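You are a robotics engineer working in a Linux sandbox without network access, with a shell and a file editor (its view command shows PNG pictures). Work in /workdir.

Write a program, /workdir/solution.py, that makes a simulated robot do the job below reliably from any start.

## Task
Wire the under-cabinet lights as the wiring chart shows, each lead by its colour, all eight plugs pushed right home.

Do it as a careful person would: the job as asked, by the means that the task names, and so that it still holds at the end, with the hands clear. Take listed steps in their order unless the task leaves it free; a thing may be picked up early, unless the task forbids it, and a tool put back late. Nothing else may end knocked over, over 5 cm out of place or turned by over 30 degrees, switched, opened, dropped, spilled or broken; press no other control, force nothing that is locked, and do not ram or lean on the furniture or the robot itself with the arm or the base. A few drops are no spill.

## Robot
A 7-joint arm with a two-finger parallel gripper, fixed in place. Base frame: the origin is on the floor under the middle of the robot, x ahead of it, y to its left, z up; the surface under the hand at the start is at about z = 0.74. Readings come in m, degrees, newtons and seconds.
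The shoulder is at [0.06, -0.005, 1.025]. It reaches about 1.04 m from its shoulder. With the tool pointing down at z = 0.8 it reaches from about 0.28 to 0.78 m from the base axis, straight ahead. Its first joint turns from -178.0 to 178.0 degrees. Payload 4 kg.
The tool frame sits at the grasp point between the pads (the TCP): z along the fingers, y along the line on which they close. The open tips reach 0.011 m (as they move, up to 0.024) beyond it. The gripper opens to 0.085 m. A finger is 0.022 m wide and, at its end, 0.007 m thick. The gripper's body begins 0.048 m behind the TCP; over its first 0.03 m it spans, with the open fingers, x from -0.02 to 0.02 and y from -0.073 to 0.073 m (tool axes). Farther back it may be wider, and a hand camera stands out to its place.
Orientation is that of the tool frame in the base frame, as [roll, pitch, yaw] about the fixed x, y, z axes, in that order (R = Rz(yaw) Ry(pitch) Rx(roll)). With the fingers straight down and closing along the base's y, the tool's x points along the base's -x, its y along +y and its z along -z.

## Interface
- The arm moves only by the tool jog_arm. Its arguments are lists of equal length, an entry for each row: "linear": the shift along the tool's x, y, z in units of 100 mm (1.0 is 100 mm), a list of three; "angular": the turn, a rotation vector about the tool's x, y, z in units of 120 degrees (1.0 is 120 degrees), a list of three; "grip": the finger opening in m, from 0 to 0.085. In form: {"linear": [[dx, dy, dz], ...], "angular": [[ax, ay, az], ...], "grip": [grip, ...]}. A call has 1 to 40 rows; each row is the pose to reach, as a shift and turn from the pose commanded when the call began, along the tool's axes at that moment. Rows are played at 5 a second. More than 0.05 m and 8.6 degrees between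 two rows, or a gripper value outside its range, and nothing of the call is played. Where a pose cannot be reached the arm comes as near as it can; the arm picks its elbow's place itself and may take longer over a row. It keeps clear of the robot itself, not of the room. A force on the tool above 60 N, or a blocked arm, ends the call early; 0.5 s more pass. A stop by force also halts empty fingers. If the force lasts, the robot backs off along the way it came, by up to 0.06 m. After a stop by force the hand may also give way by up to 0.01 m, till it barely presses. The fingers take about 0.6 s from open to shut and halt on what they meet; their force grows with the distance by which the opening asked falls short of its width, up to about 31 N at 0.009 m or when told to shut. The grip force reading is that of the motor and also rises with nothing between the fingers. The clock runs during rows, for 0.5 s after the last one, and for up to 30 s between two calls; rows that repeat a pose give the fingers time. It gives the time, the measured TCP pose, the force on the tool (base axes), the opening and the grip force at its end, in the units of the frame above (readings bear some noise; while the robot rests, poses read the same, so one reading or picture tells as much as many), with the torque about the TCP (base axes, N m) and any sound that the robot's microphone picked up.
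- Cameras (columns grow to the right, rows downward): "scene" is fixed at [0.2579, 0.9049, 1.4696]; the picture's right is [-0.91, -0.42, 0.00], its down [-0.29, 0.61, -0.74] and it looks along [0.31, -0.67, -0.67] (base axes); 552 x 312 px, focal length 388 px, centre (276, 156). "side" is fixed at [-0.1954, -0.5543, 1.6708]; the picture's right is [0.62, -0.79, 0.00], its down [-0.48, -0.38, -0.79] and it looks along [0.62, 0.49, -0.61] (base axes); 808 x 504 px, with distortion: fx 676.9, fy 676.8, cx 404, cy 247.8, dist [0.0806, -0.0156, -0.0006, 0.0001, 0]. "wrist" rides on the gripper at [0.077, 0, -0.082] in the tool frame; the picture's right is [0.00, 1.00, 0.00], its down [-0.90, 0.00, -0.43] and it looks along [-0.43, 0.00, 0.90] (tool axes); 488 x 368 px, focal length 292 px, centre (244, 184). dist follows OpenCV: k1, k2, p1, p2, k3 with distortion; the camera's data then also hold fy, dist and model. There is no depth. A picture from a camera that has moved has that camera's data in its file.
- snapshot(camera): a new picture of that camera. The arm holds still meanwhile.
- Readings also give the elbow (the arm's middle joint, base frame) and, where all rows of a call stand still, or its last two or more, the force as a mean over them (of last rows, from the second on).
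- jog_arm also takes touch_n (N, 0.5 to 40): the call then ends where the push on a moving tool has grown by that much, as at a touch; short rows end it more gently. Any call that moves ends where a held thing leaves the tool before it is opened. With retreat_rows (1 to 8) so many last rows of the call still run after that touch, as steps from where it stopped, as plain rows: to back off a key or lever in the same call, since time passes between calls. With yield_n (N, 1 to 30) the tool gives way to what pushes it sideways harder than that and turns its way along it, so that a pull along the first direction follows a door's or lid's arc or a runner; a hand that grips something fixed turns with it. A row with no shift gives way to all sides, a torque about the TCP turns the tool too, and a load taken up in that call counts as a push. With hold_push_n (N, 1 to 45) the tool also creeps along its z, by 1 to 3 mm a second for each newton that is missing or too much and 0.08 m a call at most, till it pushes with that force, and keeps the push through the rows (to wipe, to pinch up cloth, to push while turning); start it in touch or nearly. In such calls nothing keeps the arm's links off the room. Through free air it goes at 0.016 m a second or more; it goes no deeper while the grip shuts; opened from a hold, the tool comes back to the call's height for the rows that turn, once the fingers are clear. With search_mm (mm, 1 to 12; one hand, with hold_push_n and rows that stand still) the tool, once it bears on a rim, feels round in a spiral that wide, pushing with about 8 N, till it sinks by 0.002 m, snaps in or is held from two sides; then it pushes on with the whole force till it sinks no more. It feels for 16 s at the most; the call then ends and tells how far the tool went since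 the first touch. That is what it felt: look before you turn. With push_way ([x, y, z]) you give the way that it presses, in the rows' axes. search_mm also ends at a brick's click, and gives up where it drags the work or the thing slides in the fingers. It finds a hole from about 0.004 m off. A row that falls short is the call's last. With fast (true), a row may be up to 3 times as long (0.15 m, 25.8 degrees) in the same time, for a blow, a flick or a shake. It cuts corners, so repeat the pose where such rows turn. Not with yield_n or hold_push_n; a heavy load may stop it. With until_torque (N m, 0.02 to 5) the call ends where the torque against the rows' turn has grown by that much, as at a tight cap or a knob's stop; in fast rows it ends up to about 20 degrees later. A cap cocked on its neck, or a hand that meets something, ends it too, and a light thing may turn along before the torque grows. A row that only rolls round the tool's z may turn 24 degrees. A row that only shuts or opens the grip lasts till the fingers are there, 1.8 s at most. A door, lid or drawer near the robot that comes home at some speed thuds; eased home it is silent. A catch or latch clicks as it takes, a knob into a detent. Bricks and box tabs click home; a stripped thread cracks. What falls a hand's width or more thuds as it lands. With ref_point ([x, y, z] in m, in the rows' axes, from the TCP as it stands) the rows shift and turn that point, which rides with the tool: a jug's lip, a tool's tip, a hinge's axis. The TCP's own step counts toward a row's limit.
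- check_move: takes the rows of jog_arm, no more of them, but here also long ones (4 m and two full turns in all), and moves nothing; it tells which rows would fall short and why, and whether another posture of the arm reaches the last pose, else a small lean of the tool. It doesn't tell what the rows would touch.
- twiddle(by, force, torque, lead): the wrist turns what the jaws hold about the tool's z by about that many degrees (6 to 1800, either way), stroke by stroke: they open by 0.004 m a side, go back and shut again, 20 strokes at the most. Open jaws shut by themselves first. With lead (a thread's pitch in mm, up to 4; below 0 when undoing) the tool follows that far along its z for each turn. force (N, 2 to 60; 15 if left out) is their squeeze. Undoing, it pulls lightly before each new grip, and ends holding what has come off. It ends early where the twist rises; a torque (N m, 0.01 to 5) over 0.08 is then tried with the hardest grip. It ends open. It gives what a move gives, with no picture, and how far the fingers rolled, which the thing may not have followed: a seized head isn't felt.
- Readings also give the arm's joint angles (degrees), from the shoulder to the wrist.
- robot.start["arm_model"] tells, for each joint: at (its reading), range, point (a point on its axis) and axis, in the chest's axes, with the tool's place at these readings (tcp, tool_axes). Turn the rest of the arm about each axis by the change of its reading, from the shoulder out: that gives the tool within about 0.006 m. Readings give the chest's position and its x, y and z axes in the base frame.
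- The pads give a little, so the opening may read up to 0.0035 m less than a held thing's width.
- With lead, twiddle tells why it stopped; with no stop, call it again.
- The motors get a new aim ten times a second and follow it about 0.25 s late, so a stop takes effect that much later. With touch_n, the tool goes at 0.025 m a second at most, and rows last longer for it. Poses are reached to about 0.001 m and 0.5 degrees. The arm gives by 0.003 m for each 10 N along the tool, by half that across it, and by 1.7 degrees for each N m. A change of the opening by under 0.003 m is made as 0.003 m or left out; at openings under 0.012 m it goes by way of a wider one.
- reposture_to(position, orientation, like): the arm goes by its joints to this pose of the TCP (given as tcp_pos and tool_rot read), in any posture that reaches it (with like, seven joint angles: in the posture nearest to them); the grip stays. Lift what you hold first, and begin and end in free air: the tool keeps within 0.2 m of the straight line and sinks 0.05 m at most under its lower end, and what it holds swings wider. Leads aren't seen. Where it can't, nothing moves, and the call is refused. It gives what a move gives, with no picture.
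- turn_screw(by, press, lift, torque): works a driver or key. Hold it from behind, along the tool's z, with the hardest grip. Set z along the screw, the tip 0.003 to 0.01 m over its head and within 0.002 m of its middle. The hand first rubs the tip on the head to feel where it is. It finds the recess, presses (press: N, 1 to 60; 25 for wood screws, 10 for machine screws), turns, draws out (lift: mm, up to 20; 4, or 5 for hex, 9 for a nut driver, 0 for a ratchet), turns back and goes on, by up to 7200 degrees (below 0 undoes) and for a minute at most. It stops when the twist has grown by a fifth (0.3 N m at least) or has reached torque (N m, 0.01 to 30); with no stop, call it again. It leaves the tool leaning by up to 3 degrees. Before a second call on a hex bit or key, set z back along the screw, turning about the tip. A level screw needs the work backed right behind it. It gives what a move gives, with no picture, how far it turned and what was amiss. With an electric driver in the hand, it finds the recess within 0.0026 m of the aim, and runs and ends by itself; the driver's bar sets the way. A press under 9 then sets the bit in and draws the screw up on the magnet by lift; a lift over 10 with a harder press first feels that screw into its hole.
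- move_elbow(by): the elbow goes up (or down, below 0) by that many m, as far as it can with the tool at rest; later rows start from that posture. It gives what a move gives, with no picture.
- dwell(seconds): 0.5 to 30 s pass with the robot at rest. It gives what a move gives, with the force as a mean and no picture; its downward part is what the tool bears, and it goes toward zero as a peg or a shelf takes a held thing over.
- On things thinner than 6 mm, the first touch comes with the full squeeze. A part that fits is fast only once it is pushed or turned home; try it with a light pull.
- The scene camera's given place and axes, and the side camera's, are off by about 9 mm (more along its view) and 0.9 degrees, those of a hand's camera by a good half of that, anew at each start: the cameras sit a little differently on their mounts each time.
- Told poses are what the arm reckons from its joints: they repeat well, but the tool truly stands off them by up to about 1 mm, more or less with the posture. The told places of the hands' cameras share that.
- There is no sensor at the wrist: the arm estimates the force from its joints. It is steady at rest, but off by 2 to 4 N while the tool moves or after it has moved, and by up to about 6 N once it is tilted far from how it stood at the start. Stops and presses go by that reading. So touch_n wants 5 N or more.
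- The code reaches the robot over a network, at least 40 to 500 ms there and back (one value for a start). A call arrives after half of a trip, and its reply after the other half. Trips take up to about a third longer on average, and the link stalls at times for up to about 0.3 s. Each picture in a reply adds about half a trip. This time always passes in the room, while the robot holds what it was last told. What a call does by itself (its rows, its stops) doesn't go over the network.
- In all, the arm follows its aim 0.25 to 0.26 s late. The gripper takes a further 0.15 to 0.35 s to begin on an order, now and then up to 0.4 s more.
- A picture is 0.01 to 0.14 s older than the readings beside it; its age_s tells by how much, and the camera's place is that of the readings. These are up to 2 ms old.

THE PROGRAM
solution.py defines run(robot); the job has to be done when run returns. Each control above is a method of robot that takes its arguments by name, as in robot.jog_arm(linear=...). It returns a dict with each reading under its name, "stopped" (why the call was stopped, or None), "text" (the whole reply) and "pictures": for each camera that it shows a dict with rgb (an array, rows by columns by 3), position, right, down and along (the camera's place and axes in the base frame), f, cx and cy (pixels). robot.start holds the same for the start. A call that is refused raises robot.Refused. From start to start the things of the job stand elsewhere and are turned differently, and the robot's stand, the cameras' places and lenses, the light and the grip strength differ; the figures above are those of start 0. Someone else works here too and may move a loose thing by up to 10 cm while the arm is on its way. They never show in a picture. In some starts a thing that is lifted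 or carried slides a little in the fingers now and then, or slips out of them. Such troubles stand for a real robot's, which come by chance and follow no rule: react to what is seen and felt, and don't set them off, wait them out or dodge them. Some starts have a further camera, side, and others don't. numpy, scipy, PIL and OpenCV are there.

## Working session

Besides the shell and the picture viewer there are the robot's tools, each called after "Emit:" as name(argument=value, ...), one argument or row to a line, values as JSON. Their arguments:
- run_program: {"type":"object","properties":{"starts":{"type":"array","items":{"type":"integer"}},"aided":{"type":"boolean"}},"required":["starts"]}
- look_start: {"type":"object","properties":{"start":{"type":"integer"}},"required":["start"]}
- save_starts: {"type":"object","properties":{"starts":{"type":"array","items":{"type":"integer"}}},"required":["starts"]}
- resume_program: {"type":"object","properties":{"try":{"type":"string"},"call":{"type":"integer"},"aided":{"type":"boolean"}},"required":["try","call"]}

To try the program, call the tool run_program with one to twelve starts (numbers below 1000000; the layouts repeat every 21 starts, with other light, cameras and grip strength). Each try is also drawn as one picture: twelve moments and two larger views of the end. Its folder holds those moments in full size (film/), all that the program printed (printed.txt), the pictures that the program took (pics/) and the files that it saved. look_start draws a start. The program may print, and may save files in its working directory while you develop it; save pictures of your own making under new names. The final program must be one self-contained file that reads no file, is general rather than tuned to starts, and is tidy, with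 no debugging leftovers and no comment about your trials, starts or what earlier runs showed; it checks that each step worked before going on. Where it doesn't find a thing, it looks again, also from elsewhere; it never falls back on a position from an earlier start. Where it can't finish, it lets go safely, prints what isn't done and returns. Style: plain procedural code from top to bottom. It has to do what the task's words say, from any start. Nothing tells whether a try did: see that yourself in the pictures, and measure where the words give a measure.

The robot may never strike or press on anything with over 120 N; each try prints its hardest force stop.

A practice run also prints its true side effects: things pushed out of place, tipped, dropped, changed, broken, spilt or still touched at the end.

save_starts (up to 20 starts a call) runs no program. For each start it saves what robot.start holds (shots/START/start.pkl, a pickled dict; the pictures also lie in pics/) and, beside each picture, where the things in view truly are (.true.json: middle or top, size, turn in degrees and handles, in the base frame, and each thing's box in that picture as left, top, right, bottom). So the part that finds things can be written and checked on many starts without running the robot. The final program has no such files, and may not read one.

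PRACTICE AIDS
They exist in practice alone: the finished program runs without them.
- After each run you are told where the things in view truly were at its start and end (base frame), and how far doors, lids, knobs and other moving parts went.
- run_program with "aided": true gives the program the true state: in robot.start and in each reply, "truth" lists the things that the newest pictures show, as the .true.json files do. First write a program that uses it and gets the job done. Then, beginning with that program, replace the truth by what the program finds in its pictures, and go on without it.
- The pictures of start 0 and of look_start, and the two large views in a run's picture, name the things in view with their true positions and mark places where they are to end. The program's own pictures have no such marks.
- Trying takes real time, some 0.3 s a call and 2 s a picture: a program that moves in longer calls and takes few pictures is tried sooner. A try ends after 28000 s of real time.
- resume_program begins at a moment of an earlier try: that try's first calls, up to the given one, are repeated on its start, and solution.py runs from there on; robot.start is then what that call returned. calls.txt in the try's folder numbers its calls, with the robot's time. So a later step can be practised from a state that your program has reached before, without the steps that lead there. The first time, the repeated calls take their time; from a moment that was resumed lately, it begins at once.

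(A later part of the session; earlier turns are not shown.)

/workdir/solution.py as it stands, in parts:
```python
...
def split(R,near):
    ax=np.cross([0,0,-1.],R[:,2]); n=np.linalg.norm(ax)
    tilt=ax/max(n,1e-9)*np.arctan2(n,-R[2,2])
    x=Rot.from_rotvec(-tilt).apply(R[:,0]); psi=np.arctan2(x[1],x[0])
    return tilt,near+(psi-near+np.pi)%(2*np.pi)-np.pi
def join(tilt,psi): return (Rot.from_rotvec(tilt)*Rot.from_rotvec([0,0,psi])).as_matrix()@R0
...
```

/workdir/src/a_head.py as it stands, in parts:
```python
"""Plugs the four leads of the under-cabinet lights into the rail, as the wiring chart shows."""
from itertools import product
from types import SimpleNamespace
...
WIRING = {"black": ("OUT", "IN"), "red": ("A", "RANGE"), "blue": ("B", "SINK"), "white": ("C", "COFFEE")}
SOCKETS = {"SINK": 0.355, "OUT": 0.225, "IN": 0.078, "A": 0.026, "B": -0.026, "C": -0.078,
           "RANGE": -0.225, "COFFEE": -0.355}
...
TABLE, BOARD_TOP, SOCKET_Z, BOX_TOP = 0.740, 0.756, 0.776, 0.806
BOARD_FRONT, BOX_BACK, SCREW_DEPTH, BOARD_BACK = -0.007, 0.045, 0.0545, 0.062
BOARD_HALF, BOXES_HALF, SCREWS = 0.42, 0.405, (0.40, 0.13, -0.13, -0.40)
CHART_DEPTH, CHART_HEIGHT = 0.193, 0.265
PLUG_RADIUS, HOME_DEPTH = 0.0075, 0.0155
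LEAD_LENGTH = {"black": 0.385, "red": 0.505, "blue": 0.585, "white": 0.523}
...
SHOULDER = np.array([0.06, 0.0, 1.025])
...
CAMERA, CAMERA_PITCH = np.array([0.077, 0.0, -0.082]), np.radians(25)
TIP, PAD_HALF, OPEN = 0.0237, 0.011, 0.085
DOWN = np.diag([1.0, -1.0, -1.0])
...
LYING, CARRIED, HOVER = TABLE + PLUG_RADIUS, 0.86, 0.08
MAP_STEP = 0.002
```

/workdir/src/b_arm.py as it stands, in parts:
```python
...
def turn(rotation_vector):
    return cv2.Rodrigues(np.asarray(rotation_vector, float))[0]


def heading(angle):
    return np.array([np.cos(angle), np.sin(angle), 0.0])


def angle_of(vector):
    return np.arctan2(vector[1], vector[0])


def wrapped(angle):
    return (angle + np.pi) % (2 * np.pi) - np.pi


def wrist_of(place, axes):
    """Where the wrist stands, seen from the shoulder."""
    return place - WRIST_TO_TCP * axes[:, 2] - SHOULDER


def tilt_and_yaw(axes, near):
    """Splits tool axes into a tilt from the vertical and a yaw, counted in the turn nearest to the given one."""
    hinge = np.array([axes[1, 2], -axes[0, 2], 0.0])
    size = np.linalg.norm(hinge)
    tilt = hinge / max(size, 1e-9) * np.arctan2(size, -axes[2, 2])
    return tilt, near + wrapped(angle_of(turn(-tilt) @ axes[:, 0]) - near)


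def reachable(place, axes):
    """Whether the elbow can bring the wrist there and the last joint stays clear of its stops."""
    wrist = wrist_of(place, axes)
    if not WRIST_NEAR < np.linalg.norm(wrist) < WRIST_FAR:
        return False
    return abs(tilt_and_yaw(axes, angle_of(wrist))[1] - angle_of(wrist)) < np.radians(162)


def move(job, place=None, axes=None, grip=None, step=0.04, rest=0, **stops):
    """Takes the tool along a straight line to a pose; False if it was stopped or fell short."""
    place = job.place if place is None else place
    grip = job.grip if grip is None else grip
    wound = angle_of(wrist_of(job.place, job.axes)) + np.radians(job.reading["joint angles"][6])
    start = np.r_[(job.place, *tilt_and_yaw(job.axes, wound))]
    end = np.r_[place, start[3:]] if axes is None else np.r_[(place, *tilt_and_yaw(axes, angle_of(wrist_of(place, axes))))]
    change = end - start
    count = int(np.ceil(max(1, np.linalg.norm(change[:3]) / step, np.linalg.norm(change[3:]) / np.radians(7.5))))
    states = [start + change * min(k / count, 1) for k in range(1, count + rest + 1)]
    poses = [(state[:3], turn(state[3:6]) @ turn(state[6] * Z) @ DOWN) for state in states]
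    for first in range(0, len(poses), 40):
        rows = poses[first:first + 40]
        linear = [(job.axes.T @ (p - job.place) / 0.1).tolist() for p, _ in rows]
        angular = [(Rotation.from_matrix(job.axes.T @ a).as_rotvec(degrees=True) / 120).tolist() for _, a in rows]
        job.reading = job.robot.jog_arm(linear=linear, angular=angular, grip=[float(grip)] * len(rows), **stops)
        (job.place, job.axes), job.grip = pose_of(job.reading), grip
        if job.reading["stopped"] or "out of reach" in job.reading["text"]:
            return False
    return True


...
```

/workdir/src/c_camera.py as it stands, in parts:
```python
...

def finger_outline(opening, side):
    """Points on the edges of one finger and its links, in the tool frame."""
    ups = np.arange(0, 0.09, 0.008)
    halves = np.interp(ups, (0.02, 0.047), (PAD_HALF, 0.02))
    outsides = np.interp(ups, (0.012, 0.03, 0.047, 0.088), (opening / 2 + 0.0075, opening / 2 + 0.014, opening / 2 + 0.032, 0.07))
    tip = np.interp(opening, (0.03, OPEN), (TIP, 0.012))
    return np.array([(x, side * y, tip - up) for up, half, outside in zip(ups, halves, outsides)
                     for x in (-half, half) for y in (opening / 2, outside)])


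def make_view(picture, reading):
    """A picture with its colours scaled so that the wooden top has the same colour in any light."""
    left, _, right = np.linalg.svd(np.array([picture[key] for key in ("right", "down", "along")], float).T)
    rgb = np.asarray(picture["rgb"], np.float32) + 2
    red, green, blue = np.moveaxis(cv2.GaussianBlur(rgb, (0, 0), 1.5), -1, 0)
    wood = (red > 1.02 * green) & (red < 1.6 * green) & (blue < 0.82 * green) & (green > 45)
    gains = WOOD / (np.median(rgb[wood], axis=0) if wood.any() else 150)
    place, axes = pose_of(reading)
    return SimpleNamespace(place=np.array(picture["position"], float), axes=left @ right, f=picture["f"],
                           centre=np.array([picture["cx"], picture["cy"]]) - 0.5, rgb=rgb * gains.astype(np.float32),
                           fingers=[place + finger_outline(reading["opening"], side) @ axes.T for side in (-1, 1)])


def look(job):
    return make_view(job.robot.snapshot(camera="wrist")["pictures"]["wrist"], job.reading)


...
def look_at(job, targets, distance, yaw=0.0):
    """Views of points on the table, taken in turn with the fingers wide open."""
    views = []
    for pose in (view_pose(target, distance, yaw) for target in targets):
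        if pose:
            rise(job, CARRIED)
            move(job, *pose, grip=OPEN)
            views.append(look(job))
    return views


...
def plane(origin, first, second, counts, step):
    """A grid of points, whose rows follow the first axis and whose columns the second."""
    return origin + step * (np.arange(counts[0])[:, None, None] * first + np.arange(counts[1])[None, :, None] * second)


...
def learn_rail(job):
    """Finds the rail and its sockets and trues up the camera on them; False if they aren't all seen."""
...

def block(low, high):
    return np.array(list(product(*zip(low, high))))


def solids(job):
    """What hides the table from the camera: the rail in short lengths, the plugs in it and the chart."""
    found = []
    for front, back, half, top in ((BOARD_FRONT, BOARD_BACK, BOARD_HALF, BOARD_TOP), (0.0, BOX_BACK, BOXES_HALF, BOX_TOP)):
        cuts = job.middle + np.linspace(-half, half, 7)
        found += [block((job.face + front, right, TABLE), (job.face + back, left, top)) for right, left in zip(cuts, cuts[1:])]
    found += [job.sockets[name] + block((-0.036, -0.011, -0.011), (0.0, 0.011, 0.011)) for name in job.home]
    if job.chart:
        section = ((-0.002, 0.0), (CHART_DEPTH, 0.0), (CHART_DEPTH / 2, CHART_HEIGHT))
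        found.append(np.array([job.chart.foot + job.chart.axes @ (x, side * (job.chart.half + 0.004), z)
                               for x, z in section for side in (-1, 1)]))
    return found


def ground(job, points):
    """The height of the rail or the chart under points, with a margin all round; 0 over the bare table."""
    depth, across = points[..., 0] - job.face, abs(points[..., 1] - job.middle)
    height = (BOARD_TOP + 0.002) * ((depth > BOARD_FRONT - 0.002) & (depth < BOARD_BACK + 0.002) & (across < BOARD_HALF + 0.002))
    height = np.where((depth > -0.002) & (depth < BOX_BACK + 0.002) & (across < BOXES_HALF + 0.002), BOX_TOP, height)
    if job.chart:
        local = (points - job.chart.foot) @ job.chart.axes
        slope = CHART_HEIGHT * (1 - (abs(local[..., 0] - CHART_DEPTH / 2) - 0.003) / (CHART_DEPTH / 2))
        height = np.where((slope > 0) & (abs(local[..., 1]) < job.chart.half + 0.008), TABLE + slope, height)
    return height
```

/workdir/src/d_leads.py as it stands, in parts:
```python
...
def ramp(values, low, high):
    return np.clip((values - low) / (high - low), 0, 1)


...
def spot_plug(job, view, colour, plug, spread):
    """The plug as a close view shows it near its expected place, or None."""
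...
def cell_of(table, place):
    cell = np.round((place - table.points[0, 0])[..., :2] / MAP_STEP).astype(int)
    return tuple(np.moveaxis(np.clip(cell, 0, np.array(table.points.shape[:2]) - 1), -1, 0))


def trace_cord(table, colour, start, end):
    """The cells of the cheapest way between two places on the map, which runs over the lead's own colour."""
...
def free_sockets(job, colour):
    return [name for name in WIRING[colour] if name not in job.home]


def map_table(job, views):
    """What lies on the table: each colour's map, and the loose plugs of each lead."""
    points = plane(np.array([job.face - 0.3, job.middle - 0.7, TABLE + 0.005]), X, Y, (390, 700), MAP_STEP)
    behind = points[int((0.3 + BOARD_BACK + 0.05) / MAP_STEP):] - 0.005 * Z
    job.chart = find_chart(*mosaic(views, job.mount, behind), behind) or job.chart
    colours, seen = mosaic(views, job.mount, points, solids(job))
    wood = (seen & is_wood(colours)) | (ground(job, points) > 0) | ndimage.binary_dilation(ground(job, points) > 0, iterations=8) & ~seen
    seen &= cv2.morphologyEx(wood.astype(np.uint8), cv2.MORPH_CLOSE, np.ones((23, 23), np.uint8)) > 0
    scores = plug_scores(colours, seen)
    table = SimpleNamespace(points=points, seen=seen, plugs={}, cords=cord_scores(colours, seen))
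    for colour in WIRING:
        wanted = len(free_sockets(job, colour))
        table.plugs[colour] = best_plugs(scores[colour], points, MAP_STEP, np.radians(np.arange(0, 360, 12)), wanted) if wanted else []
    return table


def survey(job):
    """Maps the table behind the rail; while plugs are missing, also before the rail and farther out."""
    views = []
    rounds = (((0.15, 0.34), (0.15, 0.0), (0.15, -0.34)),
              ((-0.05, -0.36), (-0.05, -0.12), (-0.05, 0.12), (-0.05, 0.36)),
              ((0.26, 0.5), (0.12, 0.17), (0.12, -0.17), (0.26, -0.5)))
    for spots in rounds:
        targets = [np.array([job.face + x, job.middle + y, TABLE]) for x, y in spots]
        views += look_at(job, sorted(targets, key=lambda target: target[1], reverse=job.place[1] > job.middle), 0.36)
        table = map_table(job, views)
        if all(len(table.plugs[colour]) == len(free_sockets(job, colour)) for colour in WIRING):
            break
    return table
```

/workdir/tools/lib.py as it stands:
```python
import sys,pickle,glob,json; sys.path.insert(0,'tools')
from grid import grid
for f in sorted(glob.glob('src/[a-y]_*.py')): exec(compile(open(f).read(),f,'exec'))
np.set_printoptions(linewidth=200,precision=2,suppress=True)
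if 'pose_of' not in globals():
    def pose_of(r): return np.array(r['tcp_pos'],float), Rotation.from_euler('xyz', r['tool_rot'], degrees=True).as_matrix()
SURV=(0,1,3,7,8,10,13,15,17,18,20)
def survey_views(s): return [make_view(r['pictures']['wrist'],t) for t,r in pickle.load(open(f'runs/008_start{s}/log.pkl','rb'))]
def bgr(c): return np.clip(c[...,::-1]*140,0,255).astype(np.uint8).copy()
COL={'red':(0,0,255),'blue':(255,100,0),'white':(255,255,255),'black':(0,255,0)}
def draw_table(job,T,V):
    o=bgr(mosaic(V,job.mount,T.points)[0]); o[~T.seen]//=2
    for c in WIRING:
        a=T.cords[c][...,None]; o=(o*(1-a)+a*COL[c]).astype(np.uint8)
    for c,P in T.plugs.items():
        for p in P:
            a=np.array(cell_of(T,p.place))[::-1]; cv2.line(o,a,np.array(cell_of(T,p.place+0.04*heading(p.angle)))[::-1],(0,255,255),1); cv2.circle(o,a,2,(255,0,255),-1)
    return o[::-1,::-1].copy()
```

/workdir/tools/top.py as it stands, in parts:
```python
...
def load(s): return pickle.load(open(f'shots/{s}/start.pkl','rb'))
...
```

```bash
cd /workdir && python - <<'E'
s=open('src/b_arm.py').read()
a=s.index('def move(')
s=s[:a]+'''def way_to(job, place, axes, step):
    """Poses along the straight line to a pose, turning the way round that the last joint allows."""
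    wound = angle_of(wrist_of(job.place, job.axes)) + np.radians(job.reading["joint angles"][6])
    start = np.r_[(job.place, *tilt_and_yaw(job.axes, wound))]
    end = np.r_[place, start[3:]] if axes is None else np.r_[(place, *tilt_and_yaw(axes, angle_of(wrist_of(place, axes))))]
    change = end - start
    count = int(np.ceil(max(1, np.linalg.norm(change[:3]) / step, np.linalg.norm(change[3:]) / np.radians(7.5))))
    states = [start + change * k / count for k in range(1, count + 1)]
    return [(state[:3], turn(state[3:6]) @ turn(state[6] * Z) @ DOWN) for state in states]


def move(job, place, axes=None, grip=None, step=0.04, **stops):
    """Takes the tool straight to a pose; False if it was stopped or fell short."""
    job.grip = job.grip if grip is None else grip
    poses = way_to(job, place, axes, step)
    for first in range(0, len(poses), 40):
        rows = poses[first:first + 40]
        linear = [(job.axes.T @ (p - job.place) / 0.1).tolist() for p, _ in rows]
        angular = [(Rotation.from_matrix(job.axes.T @ a).as_rotvec(degrees=True) / 120).tolist() for _, a in rows]
        job.reading = job.robot.jog_arm(linear=linear, angular=angular, grip=[float(job.grip)] * len(rows), **stops)
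        job.place, job.axes = pose_of(job.reading)
        if job.reading["stopped"] or "out of reach" in job.reading["text"]:
            return False
    return True


def set_grip(job, opening):
    job.grip = opening
    job.reading = job.robot.jog_arm(linear=[[0.0] * 3] * 2, angular=[[0.0] * 3] * 2, grip=[float(opening)] * 2)
    job.place, job.axes = pose_of(job.reading)


def rise(job, height):
    """Lifts the fingertips straight up to a height, if they are below it."""
    missing = height - (job.place + TIP * job.axes[:, 2])[2]
    if missing > 0.002:
        move(job, job.place + missing * Z, step=0.03)


def finger_outline(opening, side):
    """Points on the edges of one finger and its links, in the tool frame."""
    ups = np.arange(0, 0.09, 0.008)
    halves = np.interp(ups, (0.02, 0.047), (PAD_HALF, 0.02))
    outsides = np.interp(ups, (0.012, 0.03, 0.047, 0.088), (opening / 2 + 0.0075, opening / 2 + 0.014, opening / 2 + 0.032, 0.07))
    tip = np.interp(opening, (0.03, OPEN), (TIP, 0.012))
    return np.array([(x, side * y, tip - up) for up, half, outside in zip(ups, halves, outsides)
                     for x in (-half, half) for y in (opening / 2, outside)])


def block(low, high):
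    return np.array(list(product(*zip(low, high))))


@cache
def hand_outline(opening):
    """Points on the fingers, the camera and the wrist, in the tool frame."""
    wrist = [0.05 * heading(angle) - back * Z for angle in np.radians(np.arange(0, 360, 45)) for back in (0.1, 0.17, 0.24)]
    camera = block(CAMERA - (0.015, 0.045, 0.025), CAMERA + (0.018, 0.045, 0.008))
    return np.vstack([finger_outline(opening, -1), finger_outline(opening, 1), camera, wrist])


def ground(job, points):
    """The height of the rail or the chart under points, with a margin all round; 0 over the bare table."""
    depth, across = points[..., 0] - job.face, abs(points[..., 1] - job.middle)
    height = (BOARD_TOP + 0.002) * ((depth > BOARD_FRONT - 0.002) & (depth < BOARD_BACK + 0.002) & (across < BOARD_HALF + 0.002))
    height = np.where((depth > -0.002) & (depth < BOX_BACK + 0.002) & (across < BOXES_HALF + 0.002), BOX_TOP, height)
    if job.chart:
        local = (points - job.chart.foot) @ job.chart.axes
        slope = CHART_HEIGHT * (1 - (abs(local[..., 0] - CHART_DEPTH / 2) - 0.003) / (CHART_DEPTH / 2))
        height = np.where((slope > 0) & (abs(local[..., 1]) < job.chart.half + 0.008), TABLE + slope, height)
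    return height


def has_room(job, place, axes, opening):
    points = place + hand_outline(opening) @ axes.T
    return bool(np.all(points[:, 2] > ground(job, points)))


def travel(job, place, axes, grip):
    """Takes the empty hand to a pose, over the rail and round the chart."""
    rise(job, BOX_TOP + 0.02)
    if job.chart and not all(has_room(job, *pose, grip) for pose in way_to(job, place, axes, 0.02)):
        before = np.array([job.chart.foot[0] - 0.14, np.inf, np.inf])
        move(job, np.minimum(job.place, before))
        move(job, np.minimum(place, before), axes, grip)
    return move(job, place, axes, grip)

'''
open('src/b_arm.py','w').write(s)
s=open('src/c_camera.py').read()
a=s.index('def finger_outline'); b=s.index('def make_view'); s=s[:a]+s[b:]
a=s.index('def block'); b=s.index('def solids'); s=s[:a]+s[b:]
a=s.index('def ground'); s=s[:a].rstrip()+'\n\n'
s=s.replace('''            rise(job, CARRIED)
            move(job, *pose, grip=OPEN)
''','''            travel(job, *pose, OPEN)
''')
open('src/c_camera.py','w').write(s)
s=open('src/a_head.py').read()
s=s.replace('from itertools import product','from functools import cache\nfrom itertools import permutations, product')
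open('src/a_head.py','w').write(s)
s=open('src/d_leads.py').read()
s=s.replace('''def survey(job):''','''def anchor_of(job, colour):
    """Where the cord leaves the lead's plug that is home, or None if neither is."""
    return next((job.sockets[name] - 0.042 * X for name in WIRING[colour] if name in job.home), None)


def trace_leads(job, table):
    """Notes for each loose plug its cord's way, and how far along it other cords lie on top."""
    ways = {}
    for colour, plugs in table.plugs.items():
        ends = [plug.place for plug in plugs] + [anchor_of(job, colour)]
        if len(ends) > 1 and ends[1] is not None:
            ways[colour] = trace_cord(table, colour, ends[0], ends[1])
    for colour, plugs in table.plugs.items():
        way, under = np.zeros((0, 3)), np.zeros(0, bool)
        if colour in ways:
            way = table.points[ways[colour]]
            under = np.zeros(len(way), bool)
            for other in set(ways) - {colour}:
                near = np.linalg.norm(way[:, None] - table.points[ways[other]], axis=-1).min(1) < 0.004
                under |= near & (table.cords[other][ways[colour]] > 0.35)
        for plug, order in zip(plugs, (1, -1)):
            plug.colour, plug.cord = colour, way[::order]
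            plug.crossings = np.flatnonzero(np.diff(under[::order].astype(int), prepend=0) > 0) / max(len(way), 1)


def survey(job):''')
s=s.replace('''            break
    return table
''','''            break
    trace_leads(job, table)
    return table
''')
open('src/d_leads.py','w').write(s)
E
cat > src/e_plan.py <<'E'

# ---------------------------------------------------------------- planning

def make_hold(pitch, roll, opening):
    """A way to hold a plug: camera on the pin's side, wrist leaning back by the pitch and rolled about the plug."""
    depth = (PLUG_RADIUS - 0.001 - (opening / 2 + 0.007) * abs(np.sin(roll))) / np.cos(roll)
    offset = np.array([0.009 - TIP * np.sin(pitch) - PAD_HALF * np.cos(pitch), 0.0,
                       TIP * np.cos(pitch) + PAD_HALF * np.sin(pitch) - depth])
    bite = depth - PAD_HALF * np.sin(pitch)
    cost = abs(pitch - np.radians(8)) + 60 * max(0.004 - bite, 0) + abs(roll) + 20 * (0.026 - opening)
    return SimpleNamespace(pitch=pitch, roll=roll, opening=opening, offset=offset, bite=bite, cost=cost)


HOLDS = sorted((hold for hold in (make_hold(np.radians(pitch), np.radians(roll), opening) for pitch, roll, opening
                                  in product((8, 2, 15, 22, 29), (0, 5, -5, 10, -10), (0.026, 0.021)))
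                if hold.bite > 0.001), key=lambda hold: hold.cost)


def hand_pose(hold, place, angle, roll):
    """The tool's pose that puts a held plug at a place, with its pin level and along the angle."""
    frame = turn(angle * Z) @ turn(roll * X)
    return place + frame @ hold.offset, frame @ turn(-hold.pitch * Y) @ DOWN


def carry_pose(hold, place, angle):
    """The same, rolled about the plug no more than the arm's reach asks for; None if out of reach."""
    poses = (hand_pose(hold, place, angle, roll) for roll in np.radians((0, 6, -6, 12, -12, 18, -18, 25, -25)))
    return next((pose for pose in poses if reachable(*pose)), None)


def home_of(job, socket):
    return job.sockets[socket] - HOME_DEPTH * X


def plan_hold(job, place, angle, socket=None):
    """The best hold that takes a lying plug and, if a socket is named, also brings it there; or None."""
    for hold in HOLDS:
        down, axes = hand_pose(hold, place, angle, hold.roll)
        if (reachable(down, axes) and reachable(down + HOVER * Z, axes) and has_room(job, down, axes, hold.opening)
                and (socket is None or all(carry_pose(hold, home_of(job, socket) - back * X, 0.0) for back in (0.0, 0.025)))):
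            return hold
    return None


def clutter(table, place, angle, colour):
    """The share of the ground under a plug and the fingers beside it that other leads take up."""
    along, across = heading(angle), heading(angle + np.pi / 2)
    cells = cell_of(table, plane(place - 0.018 * (along + across), along, across, (17, 19), MAP_STEP))
    return sum(table.cords[other][cells].mean() for other in WIRING if other != colour)


def way_out(job, plug):
    """The first waypoints (place, angle) of a plug just taken: off the table, low out from the chart, then up."""
    place = plug.place + 0.02 * Z
    route = [(place, plug.angle)]
    if job.chart and place[0] > job.chart.foot[0] - 0.04:
        place = np.array([job.chart.foot[0] - 0.08, place[1], place[2]])
        route.append((place, plug.angle))
    return route + [(np.array([place[0], place[1], CARRIED]), plug.angle)]


def way_in(job, socket, side, height):
    """The last waypoints, with the cord kept to one side (+1 left, -1 right) so that it can't lie before the hole."""
    home = home_of(job, socket)
    return [(np.array([job.face + 0.02, home[1] + 0.07 * side, (CARRIED + height) / 2]), -side * np.radians(60)),
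            (np.array([job.face - (0.11 if height > CARRIED else 0.06), home[1] + 0.02 * side, height]), -side * np.radians(30)),
            (home - 0.025 * X + 0.045 * Z, 0.0)]


def drag(job, far, route):
    """Where the lead's far plug gets to as the held one follows a route: its place and angle, and whether it hits anything."""
    place, angle, hits = far.place, far.angle, False
    for (start, _), (end, _) in zip(route, route[1:]):
        for hand in np.linspace(start, end, 2 + int(np.linalg.norm(end - start) / 0.03)):
            span = np.sqrt(LEAD_LENGTH[far.colour] ** 2 - (hand[2] - LYING) ** 2) - 0.01 - 0.09 * ramp(job.face - hand[0], 0, 0.04)
            away = (place - hand) * (1, 1, 0)
            if np.linalg.norm(away) > span:
                place = place - away * (1 - span / np.linalg.norm(away))
                hits = hits or bool(ground(job, place + 0.012 * block((-1, -1, 0), (1, 1, 0))).any())
                angle += wrapped(angle_of(away) - angle) * 0.5
    return place, angle, hits


def plan_first(job, plug, far, socket, hold):
    """The route and its cost for a lead's first plug, chosen so that the other one ends up where it can be taken."""
    other = next(name for name in WIRING[plug.colour] if name != socket)
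    limit = job.chart.foot[0] - 0.1 if job.chart else np.inf
    detours = [np.array([min(job.face + x, limit), job.middle + y, z])
               for x, y, z in product((0.1, 0.2), np.arange(-0.6, 0.61, 0.1), (CARRIED, CARRIED + 0.12))]
    best = None
    for detour in [None] + detours:
        route, cost = way_out(job, plug), 0.0
        if far is None:
            return 1.0, route + way_in(job, socket, -np.sign(np.sin(plug.angle)) or 1, CARRIED)
        if detour is not None:
            angle = np.clip(angle_of(detour - far.place), -np.pi / 2, np.pi / 2)
            if not carry_pose(hold, detour, angle):
                continue
            route, cost = route + [(detour, angle)], 0.3
        side = 1 if drag(job, far, route)[0][1] > job.sockets[socket][1] else -1
        route += way_in(job, socket, side, CARRIED)
        place, angle, hits = drag(job, far, route)
        moved = np.linalg.norm(place - far.place)
        doubt = ramp(moved, 0.0, 0.03)
        cost += 0.7 * moved + 2.0 * hits + 0.3 * (abs(place[1] - job.sockets[socket][1]) < 0.06)
        cost += doubt * (20 * max(job.face + BOARD_BACK + 0.09 - place[0], 0) + 8 * max(np.linalg.norm((place - SHOULDER)[:2]) - 0.68, 0))
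        if best is None or cost < best[0]:
            next_hold = plan_hold(job, place, angle, other)
            cost += next_hold.cost if next_hold else 3.0
            best = (cost, route) if best is None or cost < best[0] else best
    return best


def plan_second(job, plug, socket):
    """The route for a lead's second plug, high enough to draw the slack off the rail and never taut."""
    anchor = anchor_of(job, plug.colour)
    route = way_out(job, plug)
    top, angle = route[-1]
    route[-1] = top + 0.03 * heading(angle_of(anchor - top)), angle
    apart = anchor[1] - job.sockets[socket][1]
    height = SOCKET_Z + min(np.sqrt((LEAD_LENGTH[plug.colour] - 0.1) ** 2 - apart ** 2 - 0.07 ** 2), 0.2)
    return route + way_in(job, socket, np.sign(apart), height)


def plan_next(job, table):
    """The plug to do next, with its socket and route: topmost cords, begun leads and those nearest the rail go first."""
    options = []
    for colour, plugs in table.plugs.items():
        second = anchor_of(job, colour) is not None
        for (plug, far), socket in product(permutations((plugs + [None, None])[:2]), free_sockets(job, colour)):
            hold = plug and plan_hold(job, plug.place, plug.angle, socket)
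            if not hold:
                continue
            cost, route = (-2.0, plan_second(job, plug, socket)) if second else plan_first(job, plug, far, socket, hold)
            cost += hold.cost + 5 * clutter(table, plug.place, plug.angle, colour) + 2 * job.failures[colour]
            cost += np.sum(5.0 - (0 if second else 3.0) * plug.crossings) + 2 * (plug.place[0] - job.face)
            options.append(SimpleNamespace(cost=cost, plug=plug, socket=socket, route=route))
    return min(options, key=lambda option: option.cost, default=None)

E
cat > src/f_hands.py <<'E'

# ---------------------------------------------------------------- handling

def holds_plug(job):
    return job.grip == 0 and 0.011 < job.reading["opening"] < 0.0185


def let_go(job):
    set_grip(job, 0.026)
    rise(job, BOX_TOP + 0.02)


def pick(job, plug, socket):
    """Looks at a plug from close by and takes it; returns the hold, or None with the hand empty."""
    hold = plan_hold(job, plug.place, plug.angle, socket)
    place, axes = hand_pose(hold, plug.place, plug.angle, hold.roll)
    travel(job, place + HOVER * Z, axes, 0.05)
    seen = spot_plug(job, look(job), plug.colour, plug, 0.025)
    hold = seen and plan_hold(job, seen.place, seen.angle, socket)
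    if not hold:
        return None
    place, axes = hand_pose(hold, seen.place, seen.angle, hold.roll)
    move(job, place + 0.025 * Z, axes, hold.opening, step=0.02)
    move(job, place, axes, step=0.005, touch_n=10)
    if job.place[2] < place[2] + 0.004:
        set_grip(job, 0.0)
        if holds_plug(job):
            return hold
    let_go(job)
    return None


def carry(job, hold, route):
    """Takes the held plug along waypoints, passing over those out of reach; False if it is lost or held back."""
    for pose in (carry_pose(hold, place, angle) for place, angle in route):
        if pose:
            move(job, *pose, step=0.03)
            if not holds_plug(job) or np.linalg.norm(job.reading["force"]) > 15:
                return False
    return True


def push_home(job, hold, socket):
    """Pushes the held plug in till it snaps home, trying a little to each side if the pin misses the hole."""
    for left, up in ((0, 0), (0, 1), (0, -1), (1, 0), (-1, 0)):
        goal, axes = carry_pose(hold, home_of(job, socket) + 0.0035 * (left * Y + up * Z), 0.0)
        move(job, goal - 0.02 * X, axes, step=0.015)
        move(job, goal - 0.014 * X, axes, step=0.005)
        aim, depth, unloaded, snapped = -0.014, -0.014, job.reading["force"][0], False
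        for stride in [0.011] + [0.003] * 10:
            move(job, job.place + stride * X, step=0.003)
            aim, depth, push = aim + stride, (job.place - goal)[0], unloaded - job.reading["force"][0]
            if snapped or not holds_plug(job) or push > (45 if depth > -0.0075 else 10):
                snapped = snapped or "snap" in job.reading["text"]
                break
            snapped = "snap" in job.reading["text"]
        move(job, job.place + (depth - aim) * X, step=0.005)
        if snapped or not holds_plug(job):
            return snapped
        move(job, job.place - 0.014 * X, step=0.005)
    return False


def put_down(job, hold, place, angle):
    """Lays the held plug on the table and lets go of it."""
    here = job.place - hold.offset[2] * Z
    carry(job, hold, [(np.array([here[0], here[1], CARRIED]), angle_of(job.axes[:, 0])), (np.array([place[0], place[1], CARRIED]), angle),
                      (place + 0.02 * Z, angle)])
    if holds_plug(job):
        move(job, *hand_pose(hold, place + 0.001 * Z, angle, hold.roll), step=0.005, touch_n=8)
    let_go(job)


def wire_plug(job, option):
    """Takes one plug to its socket; False if it isn't home afterwards."""
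    hold = pick(job, option.plug, option.socket)
    if not hold:
        return False
    if carry(job, hold, option.route) and push_home(job, hold, option.socket):
        let_go(job)
        job.home.append(option.socket)
        return True
    if holds_plug(job):
        put_down(job, hold, option.plug.place, option.plug.angle)
    else:
        let_go(job)
    return False


def check_sockets(job):
    """Looks at every plug in the rail, and strikes off those that aren't there in their colour."""
    for colour, names in WIRING.items():
        for name in names:
            expected = SimpleNamespace(place=home_of(job, name), angle=0.0)
            job.home.remove(name)
            views = look_at(job, [expected.place], 0.19)
            seen = spot_plug(job, views[0], colour, expected, 0.012)
            job.home.append(name)

E
cat > src/g_run.py <<'E'

def run(robot):
    place, axes = pose_of(robot.start)
    job = SimpleNamespace(robot=robot, reading=robot.start, place=place, axes=axes, grip=OPEN, chart=None, home=[],
                          failures=dict.fromkeys(WIRING, 0))
    if not learn_rail(job):
        print("Not done: the rail's sockets weren't found, so nothing was plugged in.")
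        return
    for _ in range(13):
        option = plan_next(job, survey(job))
        if not option:
            break
        if not wire_plug(job, option):
            job.failures[option.plug.colour] += 1
        if len(job.home) == len(SOCKETS):
            check_sockets(job)
            break
    rise(job, 0.95)
    missing = [name for name in SOCKETS if name not in job.home]
    print("Not done: no plug is home in " + ", ".join(missing) + "." if missing else "All eight plugs are home.")
E
cat > src/z_dev.py <<'E'


# ================= development wrapper (not part of the final program) =================
import pickle as _pk, time as _tm, traceback as _tb
_LOG = []; _PICS = []; _J = [None]; _T0 = _tm.time()
def _f(v):
    if isinstance(v, SimpleNamespace): return '{' + ' '.join(f'{k}={_f(x)}' for k, x in vars(v).items() if k not in ('cord', 'offset', 'axes', 'points', 'seen', 'cords', 'rgb', 'fingers', 'robot')) + '}'
    if isinstance(v, dict): return '{' + ' '.join(f'{k}:{_f(x)}' for k, x in v.items()) + '}'
    if isinstance(v, np.ndarray): return '(' + ','.join(f'{x:.4g}' if abs(x) > 1e-4 else '0' for x in np.round(v.ravel()[:9], 4)) + ')'
    if isinstance(v, (list, tuple)): return '[' + ' '.join(_f(x) for x in v) + ']'
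    if isinstance(v, (float, np.floating)): return f'{v:.3f}'
    return str(v)
class _R:
    def __init__(s, r): s.r = r; s.n = 0; s.start = r.start; s.Refused = r.Refused; s.last = r.start
    def __getattr__(s, name):
        def call(**kw):
            s.n += 1; r = getattr(s.r, name)(**kw)
            if name == 'snapshot':
                _PICS.append(({k: v for k, v in s.last.items() if k not in ('pictures', 'arm_model')}, {'pictures': {k: dict(p, rgb=np.array(p['rgb'])) for k, p in r['pictures'].items()}}, s.n))
                _LOG.append(f'  #{s.n} pic {len(_PICS) - 1}')
            elif 'tcp_pos' in r:
                s.last = r
                extra = [l[:150] for l in r['text'].split('\n') if l.split(':')[0] not in ('clock', 'tcp_pos', 'tool_rot', 'force', 'moment', 'opening', 'grip_force', 'joint angles', 'elbow', 'chest position', 'chest axes', 'mean force', "joints allow a turn about the tool's z of")]
                _LOG.append(f"  #{s.n} t{r['clock']:.0f}/{_tm.time() - _T0:.0f} {_f(np.array(r['tcp_pos']))} F{_f(np.array(r['force']))} o{r['opening'] * 1000:.1f} J{_f(np.round(r['joint angles']))} " + ' | '.join(extra))
            return r
        return call
def _wrap(name, show):
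    if name not in globals(): return
    f = globals()[name]
    def g(*a, **k):
        if a and isinstance(a[0], SimpleNamespace) and hasattr(a[0], 'home'): _J[0] = a[0]
        if show: _LOG.append(f'> {name} ' + ' '.join(_f(x) for x in a[1:] if not (isinstance(x, SimpleNamespace) and hasattr(x, 'cords'))))
        r = f(*a, **k); _LOG.append(f'< {name} {_f(r)}'[:900]); return r
    globals()[name] = g
for _n in ('measure_rail', 'survey', 'plan_next', 'spot_plug', 'carry', 'wire_plug', 'held_place', 'find_board'): _wrap(_n, False)
for _n in ('pick', 'push_home', 'put_down', 'check_sockets', 'nudge', 'pull_cord', 'relay', 'free_plug', 'press_home'): _wrap(_n, True)
_run = run
def run(robot):
    try: _run(_R(robot))
    except Exception: print(_tb.format_exc()[-900:])
    j = _J[0]
    if j is not None:
        _LOG.append(f'chart {_f(j.chart)} failures {j.failures}'); print(j.failures, f'real {_tm.time() - _T0:.0f}s')
        _pk.dump({k: v for k, v in vars(j).items() if k != 'robot'}, open('job.pkl', 'wb'))
    open('log.txt', 'w').write('\n'.join(_LOG) + '\n'); _pk.dump(_PICS, open('log.pkl', 'wb'))
E
cat > build.sh <<'E'
#!/bin/sh
# ./build.sh [dev] : concatenates src into solution.py
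cd /workdir; cat src/[a-y]_*.py > solution.py; [ "$1" = dev ] && cat src/z_dev.py >> solution.py; python -c "compile(open('solution.py').read(),'s','exec')"; wc -l solution.py
E
chmod +x build.sh; ./build.sh dev
cat > tools/t5.py <<'E'
exec(open('tools/lib.py').read())
import time
for s,job,T,V,W in pickle.load(open('exp/D.pkl','rb')):
    job.failures=dict.fromkeys(WIRING,0); t=time.time(); T=map_table(job,V); trace_leads(job,T); t1=time.time(); o=plan_next(job,T)
    print(s,o.plug.colour,o.plug.place,o.socket,round(o.cost,2),[p for p,a in o.route[2:-3]],round(t1-t,1),round(time.time()-t1,1))
E
python tools/t5.py
```

```text
850 solution.py
0 red [0.69 0.28 0.74] RANGE 0.36 [] 1.5 0.4
1 white [ 0.74 -0.14  0.74] COFFEE 0.69 [array([ 0.67, -0.14,  0.86])] 1.4 0.6
3 black [0.7  0.09 0.74] OUT 0.94 [array([ 0.71, -0.15,  0.86])] 1.3 0.3
7 black [0.58 0.17 0.74] OUT 0.83 [array([ 0.64, -0.  ,  0.86])] 1.4 0.6
8 white [0.71 0.38 0.74] C 3.46 [] 1.4 0.3
10 black [0.6  0.12 0.74] OUT 1.01 [array([0.57, 0.05, 0.98])] 1.4 0.6
13 red [ 0.63 -0.1   0.74] RANGE 3.36 [] 1.4 0.5
15 white [ 0.75 -0.16  0.74] COFFEE 0.75 [] 1.4 0.5
17 white [0.71 0.32 0.74] C 0.59 [] 1.4 0.7
18 black [0.66 0.11 0.74] IN 1.35 [array([ 0.62, -0.05,  0.98])] 1.4 0.4
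20 white [ 0.63 -0.19  0.74] C 0.4 [] 1.4 0.6
```

Emit:
run_program(
  starts=[15],
)

```text
start 15: the program ran to its end; ended at 782 s after 503 calls; force stops 0; side effects: none; picture: runs/009_start15/film.png
truly, at the start (base frame, m): black lead middle [0.658, 0.283, 0.743]; black plug middle [0.68, 0.475, 0.747], turned -104.0 degrees; black plug middle [0.636, 0.092, 0.747], turned -132.0 degrees; red lead middle [0.624, -0.052, 0.743]; red plug middle [0.628, 0.2, 0.747], turned -125.0 degrees; red plug middle [0.62, -0.305, 0.747], turned -134.0 degrees; blue lead middle [0.72, 0.254, 0.743]; blue plug middle [0.698, 0.545, 0.747], turned -86.0 degrees; blue plug middle [0.74, -0.037, 0.747], turned -99.0 degrees; white lead middle [0.752, 0.113, 0.743]; white plug middle [0.753, 0.376, 0.747], turned 88.0 degrees; white plug middle [0.75, -0.15, 0.747], turned 95.0 degrees
truly, at the end (base frame, m): black lead middle [0.511, 0.117, 0.785]; black plug middle [0.505, 0.228, 0.774], turned -131.0 degrees; black plug middle [0.64, 0.011, 0.758], turned -88.0 degrees; red lead middle [0.442, 0.068, 0.751]; red plug middle [0.505, 0.176, 0.774], turned -173.0 degrees; red plug middle [0.504, -0.075, 0.774], turned -27.0 degrees; blue lead middle [0.454, 0.283, 0.761]; blue plug middle [0.505, 0.505, 0.774], turned -90.0 degrees; blue plug middle [0.504, 0.124, 0.774], turned 156.0 degrees; white lead middle [0.39, -0.039, 0.753]; white plug middle [0.505, 0.072, 0.774], turned -1.0 degrees; white plug middle [0.505, -0.205, 0.774], turned 144.0 degrees; wiring chart middle [0.899, 0.135, 0.873], turned -86.0 degrees
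Not done: no plug is home in OUT.
{'black': 3, 'red': 0, 'blue': 0, 'white': 3} real 1347s
```

View /workdir/runs/009_start15/film.png

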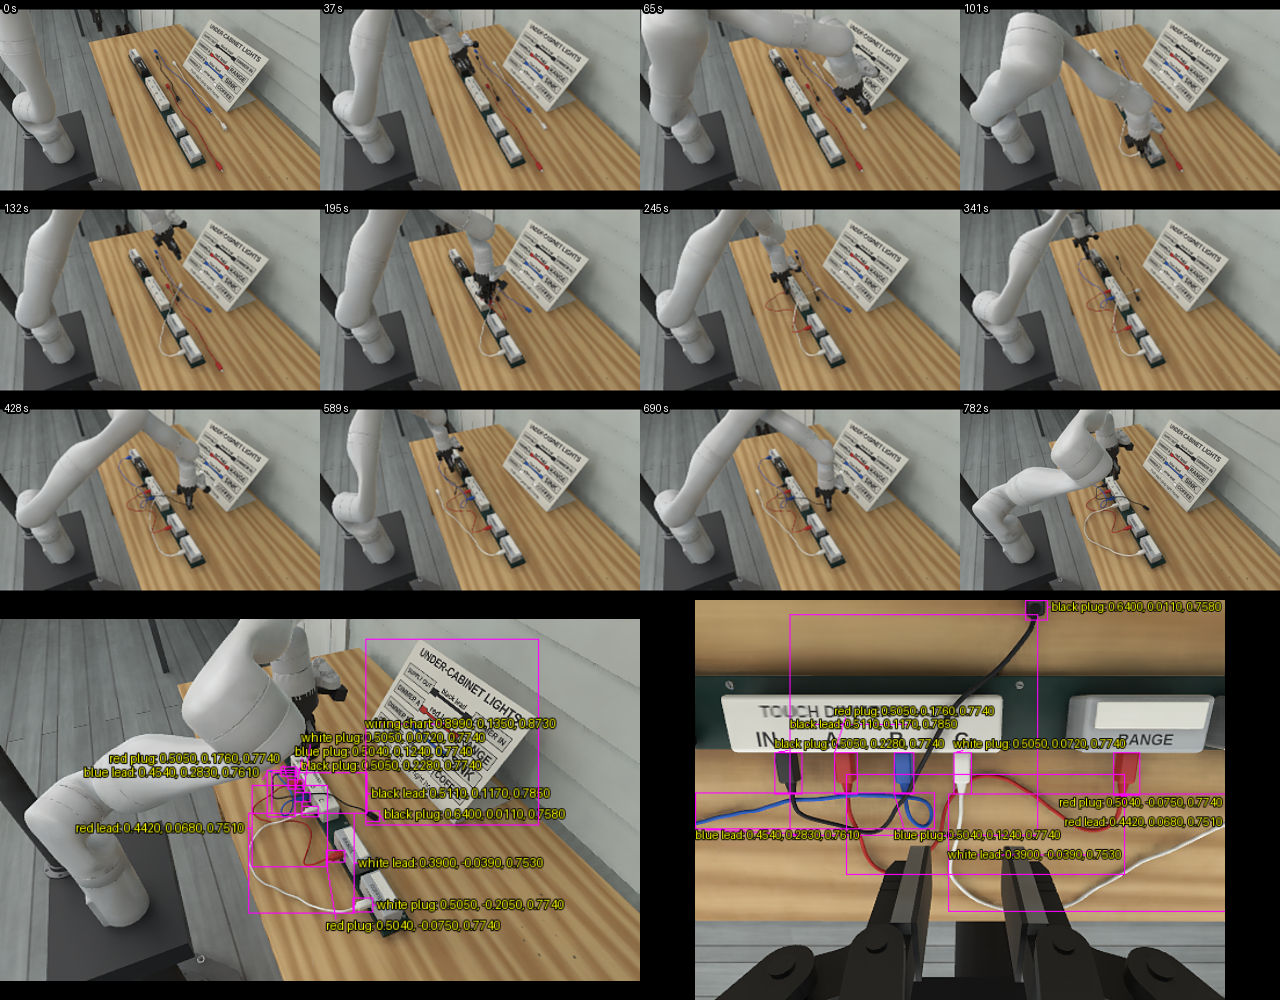

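```bash
cd /workdir && grep -v "^  #" runs/009_start15/log.txt | grep -v "< survey" | cut -c1-230 | head -90
```

```text
< find_board [0.522 0.146]
< measure_rail [(-0.0032,0.0007,0.0094,-0.0002,-0.0009,-0.0028) {SINK:(0.5189,0.5045,0.776) OUT:(0.5188,0.3744,0.776) IN:(0.5187,0.2273,0.776) A:(0.5187,0.1754,0.776) B:(0.5187,0.1235,0.776) C:(0.5186,0.0715,0.776) RANGE:(0.5185,-
< measure_rail [(-0.0028,0.0005,0.0097,-0.0009,-0.0016,-0.003) {SINK:(0.5188,0.5045,0.776) OUT:(0.5188,0.3747,0.776) IN:(0.5187,0.2274,0.776) A:(0.5186,0.1756,0.776) B:(0.5186,0.1236,0.776) C:(0.5186,0.0715,0.776) RANGE:(0.5185,-0
< plan_next {cost=0.812 plug={place=(0.7486,-0.1523,0.745) angle=4.608 fit=1.038 colour=white crossings=()} socket=COFFEE route=[[(0.7486,-0.1523,0.765) 4.608] [(0.7486,-0.1523,0.86) 4.608] [(0.5386,-0.1348,0.86) -1.047] [(0.4586,
> pick {place=(0.7486,-0.1523,0.745) angle=4.608 fit=1.038 colour=white crossings=()} COFFEE
< spot_plug {place=(0.7501,-0.1498,0.745) angle=4.608 fit=1.116}
< pick {pitch=0.140 roll=0.000 opening=0.026 bite=0.005 cost=0.000}
< carry True
> push_home {pitch=0.140 roll=0.000 opening=0.026 bite=0.005 cost=0.000} COFFEE
< push_home True
< wire_plug True
< plan_next {cost=-1.407 plug={place=(0.6926,0.1777,0.745) angle=0.838 fit=1.037 colour=white crossings=()} socket=C route=[[(0.6926,0.1777,0.765) 0.838] [(0.6779,0.1516,0.86) 0.838] [(0.5386,0.0015,0.918) 1.047] [(0.4086,0.0515,0
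> pick {place=(0.6926,0.1777,0.745) angle=0.838 fit=1.037 colour=white crossings=()} C
< spot_plug {place=(0.6931,0.1752,0.745) angle=0.733 fit=1.123}
< pick None
< wire_plug False
< plan_next {cost=0.623 plug={place=(0.6926,0.1777,0.745) angle=0.838 fit=1.061 colour=white crossings=()} socket=C route=[[(0.6926,0.1777,0.765) 0.838] [(0.6779,0.1516,0.86) 0.838] [(0.5386,0.0015,0.918) 1.047] [(0.4086,0.0515,0.
> pick {place=(0.6926,0.1777,0.745) angle=0.838 fit=1.061 colour=white crossings=()} C
< spot_plug {place=(0.6926,0.1757,0.745) angle=0.785 fit=1.132}
< pick None
< wire_plug False
< plan_next {cost=2.591 plug={place=(0.6926,0.1777,0.745) angle=0.838 fit=1.066 colour=white crossings=()} socket=C route=[[(0.6926,0.1777,0.765) 0.838] [(0.6779,0.1516,0.86) 0.838] [(0.5386,0.0015,0.918) 1.047] [(0.4086,0.0515,0.
> pick {place=(0.6926,0.1777,0.745) angle=0.838 fit=1.066 colour=white crossings=()} C
< spot_plug {place=(0.6926,0.1757,0.745) angle=0.785 fit=1.121}
< pick None
< wire_plug False
< plan_next {cost=3.745 plug={place=(0.6166,-0.3083,0.745) angle=4.608 fit=1.028 colour=red crossings=(0.7969)} socket=RANGE route=[[(0.6166,-0.3083,0.765) 4.608] [(0.6166,-0.3083,0.86) 4.608] [(0.5386,-0.0048,0.86) -1.047] [(0.45
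> pick {place=(0.6166,-0.3083,0.745) angle=4.608 fit=1.028 colour=red crossings=(0.7969)} RANGE
< spot_plug {place=(0.6201,-0.3043,0.745) angle=4.712 fit=1.103}
< pick {pitch=0.140 roll=0.000 opening=0.026 bite=0.005 cost=0.000}
< carry True
> push_home {pitch=0.140 roll=0.000 opening=0.026 bite=0.005 cost=0.000} RANGE
< push_home True
< wire_plug True
< plan_next {cost=3.224 plug={place=(0.6226,0.1977,0.745) angle=1.676 fit=1.064 colour=red crossings=(0.3139)} socket=A route=[[(0.6226,0.1977,0.765) 1.676] [(0.6085,0.1713,0.86) 1.676] [(0.5386,0.1056,0.918) 1.047] [(0.4086,0.155
> pick {place=(0.6226,0.1977,0.745) angle=1.676 fit=1.064 colour=red crossings=(0.3139)} A
< spot_plug {place=(0.6251,0.1962,0.745) angle=1.623 fit=1.115}
< pick {pitch=0.140 roll=0.000 opening=0.026 bite=0.005 cost=0.000}
< carry True
> push_home {pitch=0.140 roll=0.000 opening=0.026 bite=0.005 cost=0.000} A
< push_home True
< wire_plug True
< plan_next {cost=0.981 plug={place=(0.7386,-0.0343,0.745) angle=5.027 fit=0.989 colour=blue crossings=()} socket=B route=[[(0.7386,-0.0343,0.765) 5.027] [(0.7386,-0.0343,0.86) 5.027] [(0.6186,-0.2503,0.98) -1.571] [(0.5386,0.1936
> pick {place=(0.7386,-0.0343,0.745) angle=5.027 fit=0.989 colour=blue crossings=()} B
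< spot_plug {place=(0.7396,-0.0348,0.745) angle=5.079 fit=1.118}
< pick {pitch=0.140 roll=0.000 opening=0.026 bite=0.005 cost=0.000}
< carry True
> push_home {pitch=0.140 roll=0.000 opening=0.026 bite=0.005 cost=0.000} B
< push_home True
< wire_plug True
< plan_next {cost=-1.594 plug={place=(0.6826,0.2337,0.745) angle=1.466 fit=1.042 colour=blue crossings=()} socket=SINK route=[[(0.6826,0.2337,0.765) 1.466] [(0.6562,0.2196,0.86) 1.466] [(0.5386,0.4345,0.918) 1.047] [(0.4086,0.4845
> pick {place=(0.6826,0.2337,0.745) angle=1.466 fit=1.042 colour=blue crossings=()} SINK
< spot_plug {place=(0.6826,0.2302,0.745) angle=1.571 fit=1.110}
< pick {pitch=0.140 roll=0.000 opening=0.026 bite=0.005 cost=0.000}
< carry True
> push_home {pitch=0.140 roll=0.000 opening=0.026 bite=0.005 cost=0.000} SINK
< push_home True
< wire_plug True
< plan_next {cost=3.763 plug={place=(0.6786,0.4737,0.745) angle=1.466 fit=0.980 colour=black crossings=(0.8622)} socket=IN route=[[(0.6786,0.4737,0.765) 1.466] [(0.6786,0.4737,0.86) 1.466] [(0.5386,0.1574,0.86) 1.047] [(0.4586,0.2
> pick {place=(0.6786,0.4737,0.745) angle=1.466 fit=0.980 colour=black crossings=(0.8622)} IN
< spot_plug {place=(0.6811,0.4732,0.745) angle=1.414 fit=1.020}
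< pick {pitch=0.140 roll=-0.175 opening=0.026 bite=0.002 cost=0.322}
< carry True
> push_home {pitch=0.140 roll=-0.175 opening=0.026 bite=0.002 cost=0.322} IN
< push_home True
< wire_plug True
< plan_next {cost=-1.640 plug={place=(0.6666,0.0077,0.745) angle=5.864 fit=0.949 colour=black crossings=()} socket=OUT route=[[(0.6666,0.0077,0.765) 5.864] [(0.647,0.0304,0.86) 5.864] [(0.5386,0.3047,0.918) 1.047] [(0.4086,0.3547,
> pick {place=(0.6666,0.0077,0.745) angle=5.864 fit=0.949 colour=black crossings=()} OUT
< spot_plug {place=(0.6661,0.0142,0.745) angle=5.760 fit=1.107}
< pick {pitch=0.140 roll=0.000 opening=0.026 bite=0.005 cost=0.000}
< carry True
> push_home {pitch=0.140 roll=0.000 opening=0.026 bite=0.005 cost=0.000} OUT
< push_home False
> put_down {pitch=0.140 roll=0.000 opening=0.026 bite=0.005 cost=0.000} (0.6666,0.0077,0.745) 5.864
< carry True
< put_down None
< wire_plug False
< plan_next {cost=0.328 plug={place=(0.6546,0.0077,0.745) angle=5.864 fit=0.840 colour=black crossings=()} socket=OUT route=[[(0.6546,0.0077,0.765) 5.864] [(0.6358,0.031,0.86) 5.864] [(0.5386,0.3047,0.918) 1.047] [(0.4086,0.3547,0
> pick {place=(0.6546,0.0077,0.745) angle=5.864 fit=0.840 colour=black crossings=()} OUT
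< spot_plug {place=(0.6546,0.0142,0.745) angle=5.603 fit=1.035}
< pick {pitch=0.140 roll=0.000 opening=0.026 bite=0.005 cost=0.000}
< carry True
> push_home {pitch=0.140 roll=0.000 opening=0.026 bite=0.005 cost=0.000} OUT
< push_home False
> put_down {pitch=0.140 roll=0.000 opening=0.026 bite=0.005 cost=0.000} (0.6546,0.0077,0.745) 5.864
< carry True
< put_down None
< wire_plug False
< plan_next {cost=2.306 plug={place=(0.6426,0.0037,0.745) angle=0.209 fit=0.874 colour=black crossings=()} socket=OUT route=[[(0.6426,0.0037,0.765) 0.209] [(0.6248,0.0278,0.86) 0.209] [(0.5386,0.3047,0.918) 1.047] [(0.4086,0.3547,
> pick {place=(0.6426,0.0037,0.745) angle=0.209 fit=0.874 colour=black crossings=()} OUT
```

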